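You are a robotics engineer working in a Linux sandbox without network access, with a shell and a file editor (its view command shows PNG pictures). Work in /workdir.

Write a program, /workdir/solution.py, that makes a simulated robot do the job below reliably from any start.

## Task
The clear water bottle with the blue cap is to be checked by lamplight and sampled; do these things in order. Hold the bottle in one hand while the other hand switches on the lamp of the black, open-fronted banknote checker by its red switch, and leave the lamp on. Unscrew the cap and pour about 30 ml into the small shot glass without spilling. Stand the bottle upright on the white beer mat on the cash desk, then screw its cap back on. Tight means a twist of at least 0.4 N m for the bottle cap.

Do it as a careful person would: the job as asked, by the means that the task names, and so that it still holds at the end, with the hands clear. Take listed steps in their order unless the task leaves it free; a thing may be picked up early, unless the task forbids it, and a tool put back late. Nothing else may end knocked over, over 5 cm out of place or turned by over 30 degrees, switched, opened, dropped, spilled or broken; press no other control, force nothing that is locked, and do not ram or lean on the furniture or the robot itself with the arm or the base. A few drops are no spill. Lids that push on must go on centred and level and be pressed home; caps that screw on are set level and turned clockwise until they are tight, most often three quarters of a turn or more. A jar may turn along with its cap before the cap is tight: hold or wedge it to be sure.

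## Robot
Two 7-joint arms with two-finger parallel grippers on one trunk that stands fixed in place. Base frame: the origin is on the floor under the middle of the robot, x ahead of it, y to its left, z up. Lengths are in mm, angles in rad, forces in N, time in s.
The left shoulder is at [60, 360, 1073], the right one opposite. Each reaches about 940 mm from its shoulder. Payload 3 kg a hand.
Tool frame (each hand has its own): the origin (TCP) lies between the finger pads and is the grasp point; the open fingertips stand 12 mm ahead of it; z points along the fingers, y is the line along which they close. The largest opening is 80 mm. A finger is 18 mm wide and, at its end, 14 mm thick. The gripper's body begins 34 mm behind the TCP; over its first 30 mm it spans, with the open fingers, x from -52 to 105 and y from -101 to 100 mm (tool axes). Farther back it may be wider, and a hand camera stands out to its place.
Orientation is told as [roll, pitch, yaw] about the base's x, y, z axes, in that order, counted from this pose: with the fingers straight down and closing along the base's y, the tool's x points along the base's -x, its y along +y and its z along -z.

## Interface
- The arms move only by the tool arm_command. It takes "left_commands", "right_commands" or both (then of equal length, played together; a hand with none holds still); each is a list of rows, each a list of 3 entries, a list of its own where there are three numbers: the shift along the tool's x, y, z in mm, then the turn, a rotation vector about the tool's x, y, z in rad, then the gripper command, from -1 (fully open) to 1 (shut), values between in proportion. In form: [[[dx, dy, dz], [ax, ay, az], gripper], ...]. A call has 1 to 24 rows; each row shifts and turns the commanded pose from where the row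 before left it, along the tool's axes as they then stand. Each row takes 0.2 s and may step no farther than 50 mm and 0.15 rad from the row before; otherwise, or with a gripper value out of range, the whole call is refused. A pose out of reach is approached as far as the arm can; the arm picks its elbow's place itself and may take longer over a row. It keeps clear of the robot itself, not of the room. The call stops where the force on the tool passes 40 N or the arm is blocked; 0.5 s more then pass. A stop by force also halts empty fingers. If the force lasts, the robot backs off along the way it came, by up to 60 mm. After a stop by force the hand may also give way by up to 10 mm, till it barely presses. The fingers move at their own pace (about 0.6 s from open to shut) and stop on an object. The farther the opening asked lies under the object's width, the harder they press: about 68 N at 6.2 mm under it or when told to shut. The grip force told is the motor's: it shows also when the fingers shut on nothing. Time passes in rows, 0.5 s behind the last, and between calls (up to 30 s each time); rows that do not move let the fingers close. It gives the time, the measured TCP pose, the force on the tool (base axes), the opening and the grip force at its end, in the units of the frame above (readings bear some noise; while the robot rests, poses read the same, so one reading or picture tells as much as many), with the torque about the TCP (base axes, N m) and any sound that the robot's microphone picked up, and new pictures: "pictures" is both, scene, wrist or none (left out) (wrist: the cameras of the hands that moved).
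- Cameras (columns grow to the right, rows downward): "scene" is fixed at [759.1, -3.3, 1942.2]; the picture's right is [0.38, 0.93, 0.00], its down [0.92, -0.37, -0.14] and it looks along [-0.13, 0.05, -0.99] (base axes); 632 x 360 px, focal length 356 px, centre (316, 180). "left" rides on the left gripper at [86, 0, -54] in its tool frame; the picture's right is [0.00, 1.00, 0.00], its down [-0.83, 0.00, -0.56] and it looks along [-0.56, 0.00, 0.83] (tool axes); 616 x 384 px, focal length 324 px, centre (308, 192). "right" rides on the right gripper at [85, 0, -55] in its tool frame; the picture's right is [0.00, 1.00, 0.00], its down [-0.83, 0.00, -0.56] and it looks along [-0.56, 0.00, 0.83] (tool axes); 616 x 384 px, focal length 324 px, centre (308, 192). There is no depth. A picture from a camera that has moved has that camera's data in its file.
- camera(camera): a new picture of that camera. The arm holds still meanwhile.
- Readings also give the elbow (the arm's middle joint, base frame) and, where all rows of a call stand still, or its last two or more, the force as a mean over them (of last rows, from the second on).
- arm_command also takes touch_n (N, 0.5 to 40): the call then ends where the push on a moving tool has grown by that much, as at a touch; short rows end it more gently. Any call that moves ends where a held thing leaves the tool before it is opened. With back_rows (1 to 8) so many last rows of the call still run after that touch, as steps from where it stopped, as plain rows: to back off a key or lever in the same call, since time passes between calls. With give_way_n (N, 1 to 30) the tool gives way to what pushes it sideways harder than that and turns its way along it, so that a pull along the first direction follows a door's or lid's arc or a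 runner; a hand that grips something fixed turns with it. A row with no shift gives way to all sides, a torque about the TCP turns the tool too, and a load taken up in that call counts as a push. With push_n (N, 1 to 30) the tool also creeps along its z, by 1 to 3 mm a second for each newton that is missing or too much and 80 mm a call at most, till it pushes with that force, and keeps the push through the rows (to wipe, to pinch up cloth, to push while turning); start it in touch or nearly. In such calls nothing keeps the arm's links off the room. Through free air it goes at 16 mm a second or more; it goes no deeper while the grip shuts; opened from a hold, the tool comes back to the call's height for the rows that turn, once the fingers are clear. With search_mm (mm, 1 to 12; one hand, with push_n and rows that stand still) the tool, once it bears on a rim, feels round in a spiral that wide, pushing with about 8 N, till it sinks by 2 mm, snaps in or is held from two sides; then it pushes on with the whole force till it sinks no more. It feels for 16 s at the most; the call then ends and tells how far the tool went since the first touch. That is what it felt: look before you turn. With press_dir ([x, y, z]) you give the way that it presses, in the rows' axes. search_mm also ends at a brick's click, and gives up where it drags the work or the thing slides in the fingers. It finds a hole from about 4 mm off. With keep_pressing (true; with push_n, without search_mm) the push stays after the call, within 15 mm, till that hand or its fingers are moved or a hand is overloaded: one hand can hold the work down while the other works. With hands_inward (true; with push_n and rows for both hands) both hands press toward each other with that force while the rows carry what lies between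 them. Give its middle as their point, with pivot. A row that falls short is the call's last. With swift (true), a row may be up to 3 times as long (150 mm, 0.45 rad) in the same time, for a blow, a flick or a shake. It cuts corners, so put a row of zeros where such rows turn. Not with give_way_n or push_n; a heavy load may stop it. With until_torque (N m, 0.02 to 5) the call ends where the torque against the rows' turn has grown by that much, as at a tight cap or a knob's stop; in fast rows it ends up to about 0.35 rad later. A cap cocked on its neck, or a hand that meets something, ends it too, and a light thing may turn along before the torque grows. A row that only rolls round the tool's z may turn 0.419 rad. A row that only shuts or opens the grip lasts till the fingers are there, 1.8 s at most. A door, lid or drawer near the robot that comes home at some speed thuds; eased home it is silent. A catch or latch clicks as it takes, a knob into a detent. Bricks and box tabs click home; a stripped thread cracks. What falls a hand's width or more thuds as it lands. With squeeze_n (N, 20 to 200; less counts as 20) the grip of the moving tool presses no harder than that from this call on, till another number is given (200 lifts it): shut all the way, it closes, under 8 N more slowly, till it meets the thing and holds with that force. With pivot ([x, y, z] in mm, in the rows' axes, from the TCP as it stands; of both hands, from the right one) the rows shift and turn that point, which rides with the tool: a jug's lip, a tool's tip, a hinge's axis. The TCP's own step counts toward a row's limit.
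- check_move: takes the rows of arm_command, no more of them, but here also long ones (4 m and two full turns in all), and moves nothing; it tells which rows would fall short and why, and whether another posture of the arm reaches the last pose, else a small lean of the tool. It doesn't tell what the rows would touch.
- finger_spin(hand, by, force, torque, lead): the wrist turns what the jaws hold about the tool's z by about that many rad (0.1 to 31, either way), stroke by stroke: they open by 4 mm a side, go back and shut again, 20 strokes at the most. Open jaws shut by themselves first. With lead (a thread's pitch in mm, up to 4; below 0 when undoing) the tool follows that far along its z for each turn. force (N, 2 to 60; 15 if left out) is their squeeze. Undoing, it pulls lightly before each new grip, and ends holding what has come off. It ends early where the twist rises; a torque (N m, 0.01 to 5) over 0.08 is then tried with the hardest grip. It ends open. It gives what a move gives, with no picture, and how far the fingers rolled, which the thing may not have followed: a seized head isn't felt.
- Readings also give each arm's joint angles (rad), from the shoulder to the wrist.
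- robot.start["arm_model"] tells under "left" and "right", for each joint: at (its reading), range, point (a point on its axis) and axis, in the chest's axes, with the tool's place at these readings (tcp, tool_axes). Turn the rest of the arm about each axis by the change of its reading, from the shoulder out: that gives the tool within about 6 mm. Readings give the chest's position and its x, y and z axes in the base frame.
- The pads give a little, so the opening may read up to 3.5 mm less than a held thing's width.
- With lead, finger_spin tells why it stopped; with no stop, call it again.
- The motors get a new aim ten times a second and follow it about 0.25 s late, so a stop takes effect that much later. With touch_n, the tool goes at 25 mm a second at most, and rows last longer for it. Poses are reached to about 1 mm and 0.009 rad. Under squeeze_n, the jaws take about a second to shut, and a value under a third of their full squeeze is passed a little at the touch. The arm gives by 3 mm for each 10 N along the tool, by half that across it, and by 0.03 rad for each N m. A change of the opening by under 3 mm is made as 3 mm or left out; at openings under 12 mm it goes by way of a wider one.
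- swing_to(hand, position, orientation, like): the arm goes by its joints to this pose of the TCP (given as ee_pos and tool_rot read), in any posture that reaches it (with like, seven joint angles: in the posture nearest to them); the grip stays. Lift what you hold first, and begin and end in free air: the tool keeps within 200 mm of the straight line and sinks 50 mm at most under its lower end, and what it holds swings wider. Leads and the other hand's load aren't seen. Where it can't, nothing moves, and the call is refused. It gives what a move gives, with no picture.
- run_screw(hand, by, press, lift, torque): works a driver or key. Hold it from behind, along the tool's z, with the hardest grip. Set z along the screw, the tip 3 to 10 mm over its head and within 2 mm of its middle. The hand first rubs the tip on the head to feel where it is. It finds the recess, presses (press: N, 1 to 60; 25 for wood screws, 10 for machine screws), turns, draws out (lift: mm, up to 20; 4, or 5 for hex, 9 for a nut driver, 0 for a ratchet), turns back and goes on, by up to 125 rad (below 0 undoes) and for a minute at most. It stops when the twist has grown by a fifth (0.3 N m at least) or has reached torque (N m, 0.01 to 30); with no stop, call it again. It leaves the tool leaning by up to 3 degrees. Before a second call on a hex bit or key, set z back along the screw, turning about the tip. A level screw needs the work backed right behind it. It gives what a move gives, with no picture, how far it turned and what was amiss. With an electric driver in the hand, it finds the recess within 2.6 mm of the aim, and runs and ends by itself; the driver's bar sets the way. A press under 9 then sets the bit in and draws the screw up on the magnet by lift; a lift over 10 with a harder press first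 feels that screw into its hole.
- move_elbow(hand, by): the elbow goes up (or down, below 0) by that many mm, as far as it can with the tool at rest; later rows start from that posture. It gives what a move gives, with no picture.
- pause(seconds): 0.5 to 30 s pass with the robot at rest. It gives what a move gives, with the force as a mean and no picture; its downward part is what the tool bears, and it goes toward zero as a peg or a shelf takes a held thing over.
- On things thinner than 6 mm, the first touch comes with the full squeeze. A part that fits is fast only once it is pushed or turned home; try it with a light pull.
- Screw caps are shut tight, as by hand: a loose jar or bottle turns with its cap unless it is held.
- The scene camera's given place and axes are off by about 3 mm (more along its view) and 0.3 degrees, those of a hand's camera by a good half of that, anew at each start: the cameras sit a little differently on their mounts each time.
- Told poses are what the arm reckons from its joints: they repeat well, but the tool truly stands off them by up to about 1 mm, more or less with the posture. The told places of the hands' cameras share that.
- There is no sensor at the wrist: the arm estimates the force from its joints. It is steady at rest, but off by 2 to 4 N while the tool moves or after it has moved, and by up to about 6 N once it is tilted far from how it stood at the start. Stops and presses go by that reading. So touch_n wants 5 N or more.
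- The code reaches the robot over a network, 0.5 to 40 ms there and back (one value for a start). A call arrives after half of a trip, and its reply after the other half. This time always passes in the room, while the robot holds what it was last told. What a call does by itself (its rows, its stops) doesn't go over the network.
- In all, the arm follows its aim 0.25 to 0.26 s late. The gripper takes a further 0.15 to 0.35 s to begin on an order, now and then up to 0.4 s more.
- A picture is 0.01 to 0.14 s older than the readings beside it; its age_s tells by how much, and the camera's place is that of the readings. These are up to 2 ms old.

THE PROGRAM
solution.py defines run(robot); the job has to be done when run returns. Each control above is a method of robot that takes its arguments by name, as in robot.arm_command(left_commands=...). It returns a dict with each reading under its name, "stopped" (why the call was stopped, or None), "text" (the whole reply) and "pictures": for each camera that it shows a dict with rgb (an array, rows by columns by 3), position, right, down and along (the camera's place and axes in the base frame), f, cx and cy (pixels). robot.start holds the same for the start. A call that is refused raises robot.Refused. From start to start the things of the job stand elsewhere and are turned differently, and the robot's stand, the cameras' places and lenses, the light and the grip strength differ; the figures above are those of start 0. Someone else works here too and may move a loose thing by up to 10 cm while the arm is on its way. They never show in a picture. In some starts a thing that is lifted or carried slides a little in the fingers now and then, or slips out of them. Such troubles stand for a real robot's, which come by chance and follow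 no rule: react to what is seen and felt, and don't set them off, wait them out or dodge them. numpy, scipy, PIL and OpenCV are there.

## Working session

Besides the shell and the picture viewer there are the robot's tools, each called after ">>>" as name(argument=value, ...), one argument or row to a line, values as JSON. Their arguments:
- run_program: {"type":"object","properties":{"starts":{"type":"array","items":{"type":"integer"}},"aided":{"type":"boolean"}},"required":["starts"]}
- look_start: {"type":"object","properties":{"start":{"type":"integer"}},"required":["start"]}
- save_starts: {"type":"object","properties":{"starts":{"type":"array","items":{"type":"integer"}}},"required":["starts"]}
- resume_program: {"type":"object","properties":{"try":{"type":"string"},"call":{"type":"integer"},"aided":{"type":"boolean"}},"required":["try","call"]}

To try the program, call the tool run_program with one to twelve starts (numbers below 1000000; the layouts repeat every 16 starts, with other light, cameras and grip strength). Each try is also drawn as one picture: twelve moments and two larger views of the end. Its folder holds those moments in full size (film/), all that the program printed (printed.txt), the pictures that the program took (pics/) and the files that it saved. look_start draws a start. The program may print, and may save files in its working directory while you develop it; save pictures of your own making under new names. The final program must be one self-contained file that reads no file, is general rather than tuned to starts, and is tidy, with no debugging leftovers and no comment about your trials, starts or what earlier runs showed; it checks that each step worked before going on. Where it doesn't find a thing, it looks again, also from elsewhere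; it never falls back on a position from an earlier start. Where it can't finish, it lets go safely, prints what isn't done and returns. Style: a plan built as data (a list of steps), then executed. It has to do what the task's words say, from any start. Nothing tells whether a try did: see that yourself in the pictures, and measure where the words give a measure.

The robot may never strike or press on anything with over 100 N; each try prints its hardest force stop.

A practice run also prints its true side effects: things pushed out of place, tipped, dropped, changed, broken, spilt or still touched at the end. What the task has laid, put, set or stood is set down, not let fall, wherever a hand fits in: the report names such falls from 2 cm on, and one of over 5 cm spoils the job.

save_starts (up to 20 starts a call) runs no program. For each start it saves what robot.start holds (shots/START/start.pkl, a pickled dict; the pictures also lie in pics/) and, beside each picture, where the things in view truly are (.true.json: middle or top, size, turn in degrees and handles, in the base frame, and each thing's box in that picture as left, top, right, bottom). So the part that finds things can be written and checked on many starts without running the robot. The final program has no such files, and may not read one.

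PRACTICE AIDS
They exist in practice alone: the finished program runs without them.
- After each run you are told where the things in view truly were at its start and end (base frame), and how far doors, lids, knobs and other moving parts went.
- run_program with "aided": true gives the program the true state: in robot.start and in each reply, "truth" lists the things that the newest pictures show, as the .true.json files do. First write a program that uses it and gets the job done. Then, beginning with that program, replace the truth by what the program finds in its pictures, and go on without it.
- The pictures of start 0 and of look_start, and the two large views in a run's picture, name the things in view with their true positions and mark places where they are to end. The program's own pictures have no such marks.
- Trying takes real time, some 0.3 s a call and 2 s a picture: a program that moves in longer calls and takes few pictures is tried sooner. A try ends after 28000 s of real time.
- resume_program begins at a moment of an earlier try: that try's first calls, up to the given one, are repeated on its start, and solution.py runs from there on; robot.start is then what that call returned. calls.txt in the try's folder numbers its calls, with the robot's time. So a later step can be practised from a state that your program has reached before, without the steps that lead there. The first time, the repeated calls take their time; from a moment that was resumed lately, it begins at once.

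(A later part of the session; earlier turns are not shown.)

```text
truly, parts that move: note checker power switch turns from -25 (shut) to 25 (open) degrees: -25 at the start, -25 to 24.9 on the way, 24.9 at the end; till coffee key slides from 0 (shut) to 3 (open) mm: -0 at the start, -0 to -0 on the way, -0 at the end; card terminal OK key slides from 0 (shut) to 3 (open) mm: -0 at the start, -0 to -0 on the way, -0 at the end; card terminal 0 key slides from 0 (shut) to 3 (open) mm: -0 at the start, -0 to -0 on the way, -0 at the end; card terminal clear key slides from 0 (shut) to 3 (open) mm: -0 at the start, -0 to -0 on the way, -0 at the end; till soda key slides from 0 (shut) to 3 (open) mm: -0 at the start, -0 to -0 on the way, -0 at the end; card terminal 9 key slides from 0 (shut) to 3 (open) mm: -0 at the start, -0 to -0 on the way, -0 at the end; card terminal 8 key slides from 0 (shut) to 3 (open) mm: -0 at the start, -0 to -0 on the way, -0 at the end
poured 22.0 ml
screw the cap on: the cap sits askew
screw the cap on: the right hand fell short of its aim
Not done: screw the cap on; clear the hands

start 9: the program ran to its end; ended at 161 s after 236 calls; force stops 0; side effects: water bottle is still touched; water bottle/cap is still touched; picture: runs/012_start9/film.png
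truly, at the start (base frame, mm): water bottle middle [754.0, 323.0, 1019.0], turned 171.0 degrees; note checker power switch middle [959.0, -100.0, 1021.0], turned to -25.0 degrees (shut -25.0, open 25.0); shot glass middle [584.0, -138.0, 930.0], turned -60.0 degrees; beer mat middle [611.0, 12.0, 901.0], turned -94.0 degrees; bottle cap middle [754.0, 323.0, 1132.0], turned 171.0 degrees; ink pad middle [620.0, 280.0, 906.0], turned -90.0 degrees; one-unit coin middle [600.0, 365.0, 901.0], turned -107.0 degrees; one-unit coin middle [600.0, 400.0, 901.0], turned -60.0 degrees; brass token middle [640.0, 400.0, 901.0], turned -88.0 degrees; two-unit coin middle [600.0, 435.0, 901.0], turned 15.0 degrees; brass token middle [640.0, 435.0, 901.0], turned 59.0 degrees; two-unit coin middle [600.0, 470.0, 901.0], turned 170.0 degrees; half-unit coin middle [640.0, 470.0, 901.0], turned 31.0 degrees
truly, at the end (base frame, mm): water bottle middle [614.0, -33.0, 1034.0], turned 119.0 degrees; note checker power switch middle [959.0, -100.0, 1033.0], turned to 24.9 degrees (shut -25.0, open 25.0); shot glass middle [584.0, -138.0, 930.0], turned -60.0 degrees; beer mat middle [611.0, 12.0, 901.0], turned -94.0 degrees; bottle cap middle [439.0, -60.0, 1322.0], turned 171.0 degrees; banknote middle [770.0, -10.0, 900.0], its own corners [[742.0, 58.0, 900.0], [730.0, -72.0, 900.0], [798.0, -78.0, 901.0], [810.0, 52.0, 900.0]], 100% lying open; card terminal clear key middle [717.0, -201.0, 939.0], slid to -0.0 (shut 0.0, open 3.0); card terminal 7 key middle [744.0, -201.0, 939.0], slid to -0.0 (shut 0.0, open 3.0); card terminal 0 key middle [717.0, -230.0, 939.0], slid to -0.0 (shut 0.0, open 3.0); card terminal 4 key middle [771.0, -201.0, 939.0], slid to -0.0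 (shut 0.0, open 3.0); card terminal 8 key middle [744.0, -230.0, 939.0], slid to -0.0 (shut 0.0, open 3.0); banknote without a foil stripe middle [750.0, 150.0, 900.0], its own corners [[709.0, 211.0, 900.0], [723.0, 82.0, 900.0], [791.0, 89.0, 900.0], [777.0, 218.0, 900.0]], 100% lying open; card terminal 1 key middle [798.0, -201.0, 939.0], slid to -0.0 (shut 0.0, open 3.0); card terminal OK key middle [717.0, -259.0, 939.0], slid to -0.0 (shut 0.0, open 3.0); card terminal 5 key middle [771.0, -230.0, 939.0], slid to -0.0 (shut 0.0, open 3.0); payment card middle [610.0, -270.0, 900.0], turned -90.0 degrees
truly, parts that move: note checker power switch turns from -25 (shut) to 25 (open) degrees: -25 at the start, -25 to 24.9 on the way, 24.9 at the end; label printer print key slides from 0 (shut) to 3 (open) mm: -0 at the start, -0 to -0 on the way, -0 at the end; coin counter crank turns from 0 (shut) to 360 (open) degrees: -0 at the start, -0 to -0 on the way, -0 at the end; token drawer slides from 0 (shut) to 336 (open) mm: 0 at the start, 0 to 0 on the way, 0 at the end; card terminal 1 key slides from 0 (shut) to 3 (open) mm: -0 at the start, -0 to -0 on the way, -0 at the end; card terminal 4 key slides from 0 (shut) to 3 (open) mm: -0 at the start, -0 to -0 on the way, -0 at the end; card terminal 2 key slides from 0 (shut) to 3 (open) mm: -0 at the start, -0 to -0 on the way, -0 at the end; card terminal 7 key slides from 0 (shut) to 3 (open) mm: -0 at the start, -0 to -0 on the way, -0 at the end
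poured 34.2 ml
stand the bottle on the mat: the beer mat is not to be seen
stand the bottle on the mat: the beer mat is not to be seen
Not done: stand the bottle on the mat; screw the cap on; clear the hands

start 10: the program ran to its end; ended at 58 s after 67 calls; force stops 0; side effects: water bottle is still touched; picture: runs/012_start10/film.png
truly, at the start (base frame, mm): water bottle middle [801.0, 337.0, 1019.0], turned 63.0 degrees; note checker power switch middle [959.0, -50.0, 1021.0], turned to -25.0 degrees (shut -25.0, open 25.0); shot glass middle [630.0, -105.0, 930.0], turned -80.0 degrees; beer mat middle [649.0, 29.0, 901.0], turned -148.0 degrees; bottle cap middle [801.0, 337.0, 1132.0], turned 63.0 degrees; card terminal clear key middle [717.0, -151.0, 939.0], slid to -0.0 (shut 0.0, open 3.0); payment card middle [610.0, -220.0, 900.0], turned -90.0 degrees; card terminal 0 key middle [717.0, -180.0, 939.0], slid to -0.0 (shut 0.0, open 3.0); card terminal OK key middle [717.0, -209.0, 939.0], slid to -0.0 (shut 0.0, open 3.0); card terminal 7 key middle [744.0, -151.0, 939.0], slid to -0.0 (shut 0.0, open 3.0); card terminal 8 key middle [744.0, -180.0, 939.0], slid to -0.0 (shut 0.0, open 3.0); ink pad middle [620.0, 330.0, 906.0], turned -90.0 degrees; card terminal 9 key middle [744.0, -209.0, 939.0], slid to -0.0 (shut 0.0, open 3.0)
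truly, at the end (base frame, mm): water bottle middle [600.0, -9.0, 1022.0], turned -6.0 degrees; note checker power switch middle [959.0, -50.0, 1033.0], turned to 24.9 degrees (shut -25.0, open 25.0); shot glass middle [630.0, -105.0, 930.0], turned -80.0 degrees; beer mat middle [646.0, 26.0, 901.0], turned -148.0 degrees; bottle cap middle [605.0, -9.0, 1135.0], turned -6.0 degrees; card terminal clear key middle [717.0, -151.0, 939.0], slid to -0.0 (shut 0.0, open 3.0); banknote middle [770.0, 40.0, 900.0], its own corners [[742.0, 108.0, 900.0], [730.0, -22.0, 900.0], [798.0, -28.0, 901.0], [810.0, 102.0, 900.0]], 100% lying open; card terminal 7 key middle [744.0, -151.0, 939.0], slid to -0.0 (shut 0.0, open 3.0); card terminal 0 key middle [717.0, -180.0, 939.0], slid to -0.0 (shut 0.0, open 3.0); card terminal 4 key middle [771.0, -151.0, 939.0], slid to -0.0 (shut 0.0, open 3.0); card terminal 8 key middle [744.0, -180.0, 939.0], slid to -0.0 (shut 0.0, open 3.0); card terminal OK key middle [717.0, -209.0, 939.0], slid to -0.0 (shut 0.0, open 3.0); payment card middle [610.0, -220.0, 900.0], turned -90.0 degrees; card terminal 5 key middle [771.0, -180.0, 939.0], slid to -0.0 (shut 0.0, open 3.0); card terminal 1 key middle [798.0, -151.0, 939.0], slid to -0.0 (shut 0.0, open 3.0); card terminal 9 key middle [744.0, -209.0, 939.0], slid to -0.0 (shut 0.0, open 3.0)
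truly, parts that move: note checker power switch turns from -25 (shut) to 25 (open) degrees: -25 at the start, -25 to 24.9 on the way, 24.9 at the end; card terminal clear key slides from 0 (shut) to 3 (open) mm: -0 at the start, -0 to -0 on the way, -0 at the end; card terminal 0 key slides from 0 (shut) to 3 (open) mm: -0 at the start, -0 to -0 on the way, -0 at the end; card terminal OK key slides from 0 (shut) to 3 (open) mm: -0 at the start, -0 to -0 on the way, -0 at the end; card terminal 7 key slides from 0 (shut) to 3 (open) mm: -0 at the start, -0 to -0 on the way, -0 at the end; card terminal 8 key slides from 0 (shut) to 3 (open) mm: -0 at the start, -0 to -0 on the way, -0 at the end; card terminal 9 key slides from 0 (shut) to 3 (open) mm: -0 at the start, -0 to -0 on the way, -0 at the end; label printer print key slides from 0 (shut) to 3 (open) mm: -0 at the start, -0 to -0 on the way, -0 at the end
unscrew the cap: the top of the bottle is not to be seen
unscrew the cap: the top of the bottle is not to be seen
Not done: unscrew the cap; pour the sample; stand the bottle on the mat; screw the cap on; clear the hands

start 12: the program ran to its end; ended at 177 s after 241 calls; force stops 0; side effects: none; picture: runs/012_start12/film.png
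truly, at the start (base frame, mm): water bottle middle [782.0, 216.0, 1019.0], turned 159.0 degrees; note checker power switch middle [959.0, -150.0, 1021.0], turned to -25.0 degrees (shut -25.0, open 25.0); shot glass middle [618.0, -153.0, 930.0], turned 82.0 degrees; beer mat middle [599.0, 30.0, 901.0], turned 159.0 degrees; bottle cap middle [782.0, 216.0, 1132.0], turned 159.0 degrees; one-unit coin middle [600.0, 315.0, 901.0], turned -107.0 degrees; ink pad middle [620.0, 230.0, 906.0], turned -90.0 degrees; one-unit coin middle [600.0, 350.0, 901.0], turned -60.0 degrees; brass token middle [640.0, 350.0, 901.0], turned -88.0 degrees; two-unit coin middle [600.0, 385.0, 901.0], turned 15.0 degrees; brass token middle [640.0, 385.0, 901.0], turned 59.0 degrees; rubber stamp middle [740.0, 400.0, 939.0], turned 90.0 degrees; two-unit coin middle [600.0, 420.0, 901.0], turned 170.0 degrees; half-unit coin middle [640.0, 420.0, 901.0], turned 31.0 degrees; card terminal clear key middle [717.0, -251.0, 939.0], slid to -0.0 (shut 0.0, open 3.0); card terminal 0 key middle [717.0, -280.0, 939.0], slid to -0.0 (shut 0.0, open 3.0)
truly, at the end (base frame, mm): water bottle middle [600.0, 18.0, 1021.0], turned 113.0 degrees; note checker power switch middle [960.0, -150.0, 1033.0], turned to 24.9 degrees (shut -25.0, open 25.0); shot glass middle [618.0, -153.0, 930.0], turned 82.0 degrees; beer mat middle [599.0, 30.0, 901.0], turned 159.0 degrees; bottle cap middle [600.0, 18.0, 1134.0], turned 142.0 degrees; ink pad middle [620.0, 230.0, 906.0], turned -90.0 degrees; banknote without a foil stripe middle [750.0, 100.0, 900.0], its own corners [[709.0, 161.0, 900.0], [723.0, 32.0, 900.0], [791.0, 39.0, 900.0], [777.0, 168.0, 900.0]], 100% lying open; one-unit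 coin middle [600.0, 315.0, 901.0], turned -107.0 degrees; coin counter crank middle [847.0, 125.0, 945.0], turned to -0.0 degrees (shut 0.0, open 360.0); one-unit coin middle [600.0, 350.0, 901.0], turned -60.0 degrees; brass token middle [640.0, 350.0, 901.0], turned -88.0 degrees; two-unit coin middle [600.0, 385.0, 901.0], turned 15.0 degrees; brass token middle [640.0, 385.0, 901.0], turned 59.0 degrees; card terminal clear key middle [717.0, -251.0, 939.0], slid to -0.0 (shut 0.0, open 3.0); payment card middle [610.0, -320.0, 900.0], turned -90.0 degrees; card terminal 0 key middle [717.0, -280.0, 939.0], slid to -0.0 (shut 0.0, open 3.0)
truly, parts that move: note checker power switch turns from -25 (shut) to 25 (open) degrees: -25 at the start, -25 to 24.9 on the way, 24.9 at the end; card terminal clear key slides from 0 (shut) to 3 (open) mm: -0 at the start, -0 to -0 on the way, -0 at the end; card terminal 0 key slides from 0 (shut) to 3 (open) mm: -0 at the start, -0 to -0 on the way, -0 at the end; card terminal OK key slides from 0 (shut) to 3 (open) mm: -0 at the start, -0 to -0 on the way, -0 at the end; card terminal 7 key slides from 0 (shut) to 3 (open) mm: -0 at the start, -0 to -0 on the way, -0 at the end; card terminal 8 key slides from 0 (shut) to 3 (open) mm: -0 at the start, -0 to -0 on the way, -0 at the end; card terminal 9 key slides from 0 (shut) to 3 (open) mm: -0 at the start, -0 to -0 on the way, -0 at the end; card terminal 4 key slides from 0 (shut) to 3 (open) mm: -0 at the start, -0 to -0 on the way, -0 at the end
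poured 14.4 ml
Done.

start 14: the program ran to its end; ended at 180 s after 239 calls; force stops 0; side effects: none; picture: runs/012_start14/film.png
truly, at the start (base frame, mm): water bottle middle [579.0, 135.0, 1019.0], turned 110.0 degrees; note checker power switch middle [959.0, -100.0, 1021.0], turned to -25.0 degrees (shut -25.0, open 25.0); shot glass middle [653.0, -78.0, 930.0], turned 168.0 degrees; beer mat middle [603.0, -178.0, 901.0], turned -154.0 degrees; bottle cap middle [579.0, 135.0, 1132.0], turned 110.0 degrees; card terminal clear key middle [717.0, -201.0, 939.0], slid to -0.0 (shut 0.0, open 3.0); card terminal 0 key middle [717.0, -230.0, 939.0], slid to -0.0 (shut 0.0, open 3.0); card terminal OK key middle [717.0, -259.0, 939.0], slid to -0.0 (shut 0.0, open 3.0); card terminal 7 key middle [744.0, -201.0, 939.0], slid to -0.0 (shut 0.0, open 3.0); till coffee key middle [800.0, -420.0, 1085.0], slid to -0.0 (shut 0.0, open 3.0); ink pad middle [620.0, 280.0, 906.0], turned -90.0 degrees; card terminal 8 key middle [744.0, -230.0, 939.0], slid to -0.0 (shut 0.0, open 3.0); payment card middle [610.0, -270.0, 900.0], turned -90.0 degrees; card terminal 9 key middle [744.0, -259.0, 939.0], slid to -0.0 (shut 0.0, open 3.0); card terminal 4 key middle [771.0, -201.0, 939.0], slid to -0.0 (shut 0.0, open 3.0); one-unit coin middle [600.0, 365.0, 901.0], turned -107.0 degrees
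truly, at the end (base frame, mm): water bottle middle [604.0, -187.0, 1021.0], turned 86.0 degrees; note checker power switch middle [959.0, -100.0, 1033.0], turned to 24.9 degrees (shut -25.0, open 25.0); shot glass middle [653.0, -78.0, 930.0], turned 168.0 degrees; beer mat middle [603.0, -178.0, 901.0], turned -154.0 degrees; bottle cap middle [604.0, -187.0, 1134.0], turned 93.0 degrees; card terminal clear key middle [717.0, -201.0, 939.0], slid to -0.0 (shut 0.0, open 3.0); card terminal 7 key middle [744.0, -201.0, 939.0], slid to -0.0 (shut 0.0, open 3.0); card terminal 0 key middle [717.0, -230.0, 939.0], slid to -0.0 (shut 0.0, open 3.0); card terminal 8 key middle [744.0, -230.0, 939.0], slid to -0.0 (shut 0.0, open 3.0); card terminal 4 key middle [771.0, -201.0, 939.0], slid to -0.0 (shut 0.0, open 3.0); card terminal OK key middle [717.0, -259.0, 939.0], slid to -0.0 (shut 0.0, open 3.0); card terminal 5 key middle [771.0, -230.0, 939.0], slid to -0.0 (shut 0.0, open 3.0); banknote middle [770.0, -10.0, 900.0], its own corners [[742.0, 58.0, 900.0], [730.0, -72.0, 900.0], [798.0, -77.0, 901.0], [810.0, 52.0, 900.0]], 100% lying open; card terminal 9 key middle [744.0, -259.0, 939.0], slid to -0.0 (shut 0.0, open 3.0); card terminal 1 key middle [798.0, -201.0, 939.0], slid to -0.0 (shut 0.0, open 3.0); payment card middle [610.0, -270.0, 900.0], turned -90.0 degrees
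truly, parts that move: note checker power switch turns from -25 (shut) to 25 (open) degrees: -25 at the start, -25 to 24.9 on the way, 24.9 at the end; card terminal clear key slides from 0 (shut) to 3 (open) mm: -0 at the start, -0 to -0 on the way, -0 at the end; card terminal 0 key slides from 0 (shut) to 3 (open) mm: -0 at the start, -0 to -0 on the way, -0 at the end; card terminal OK key slides from 0 (shut) to 3 (open) mm: -0 at the start, -0 to -0 on the way, -0 at the end; card terminal 7 key slides from 0 (shut) to 3 (open) mm: -0 at the start, -0 to -0 on the way, -0 at the end; till coffee key slides from 0 (shut) to 3 (open) mm: -0 at the start, -0 to -0 on the way, -0 at the end; card terminal 8 key slides from 0 (shut) to 3 (open) mm: -0 at the start, -0 to -0 on the way, -0 at the end; card terminal 9 key slides from 0 (shut) to 3 (open) mm: -0 at the start, -0 to -0 on the way, -0 at the end
poured 33.0 ml
Done.

start 15: the program ran to its end; ended at 182 s after 236 calls; force stops 0; side effects: none; picture: runs/012_start15/film.png
truly, at the start (base frame, mm): water bottle middle [564.0, 209.0, 1019.0], turned 23.0 degrees; note checker power switch middle [959.0, -50.0, 1021.0], turned to -25.0 degrees (shut -25.0, open 25.0); shot glass middle [649.0, -133.0, 930.0], turned -176.0 degrees; beer mat middle [571.0, 47.0, 901.0], turned -163.0 degrees; bottle cap middle [564.0, 209.0, 1132.0], turned 23.0 degrees
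truly, at the end (base frame, mm): water bottle middle [575.0, 46.0, 1021.0], turned -10.0 degrees; note checker power switch middle [959.0, -50.0, 1033.0], turned to 25.0 degrees (shut -25.0, open 25.0); shot glass middle [649.0, -133.0, 930.0], turned -176.0 degrees; beer mat middle [571.0, 47.0, 901.0], turned -163.0 degrees; bottle cap middle [575.0, 46.0, 1134.0], turned 24.0 degrees; ink pad middle [620.0, 330.0, 906.0], turned -90.0 degrees; banknote without a foil stripe middle [750.0, 200.0, 900.0], its own corners [[709.0, 261.0, 900.0], [723.0, 132.0, 900.0], [791.0, 139.0, 900.0], [777.0, 268.0, 900.0]], 100% lying open; payment card middle [610.0, -220.0, 900.0], turned -90.0 degrees; coin counter crank middle [847.0, 225.0, 945.0], turned to -0.0 degrees (shut 0.0, open 360.0); banknote middle [770.0, 40.0, 900.0], its own corners [[742.0, 108.0, 900.0], [730.0, -22.0, 900.0], [798.0, -28.0, 901.0], [810.0, 102.0, 900.0]], 100% lying open; till coffee key middle [800.0, -370.0, 1085.0], slid to -0.0 (shut 0.0, open 3.0); card terminal OK key middle [717.0, -209.0, 939.0], slid to -0.0 (shut 0.0, open 3.0); card terminal 0 key middle [717.0, -180.0, 939.0], slid to -0.0 (shut 0.0, open 3.0); card terminal clear key middle [717.0, -151.0, 939.0], slid to -0.0 (shut 0.0, open 3.0); one-unit coin middle [600.0, 415.0, 901.0], turned -107.0 degrees; card terminal 9 key middle [744.0, -209.0, 939.0], slid to -0.0 (shut 0.0, open 3.0)
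truly, parts that move: note checker power switch turns from -25 (shut) to 25 (open) degrees: -25 at the start, -25 to 25 on the way, 25 at the end; coin counter crank turns from 0 (shut) to 360 (open) degrees: -0 at the start, -0 to -0 on the way, -0 at the end; token drawer slides from 0 (shut) to 336 (open) mm: 0 at the start, 0 to 0 on the way, 0 at the end; card terminal 1 key slides from 0 (shut) to 3 (open) mm: -0 at the start, -0 to -0 on the way, -0 at the end; card terminal 4 key slides from 0 (shut) to 3 (open) mm: -0 at the start, -0 to -0 on the way, -0 at the end; card terminal 2 key slides from 0 (shut) to 3 (open) mm: -0 at the start, -0 to -0 on the way, -0 at the end; card terminal 7 key slides from 0 (shut) to 3 (open) mm: -0 at the start, -0 to -0 on the way, -0 at the end; card terminal 5 key slides from 0 (shut) to 3 (open) mm: -0 at the start, -0 to -0 on the way, -0 at the end
poured 28.7 ml
Done.
```

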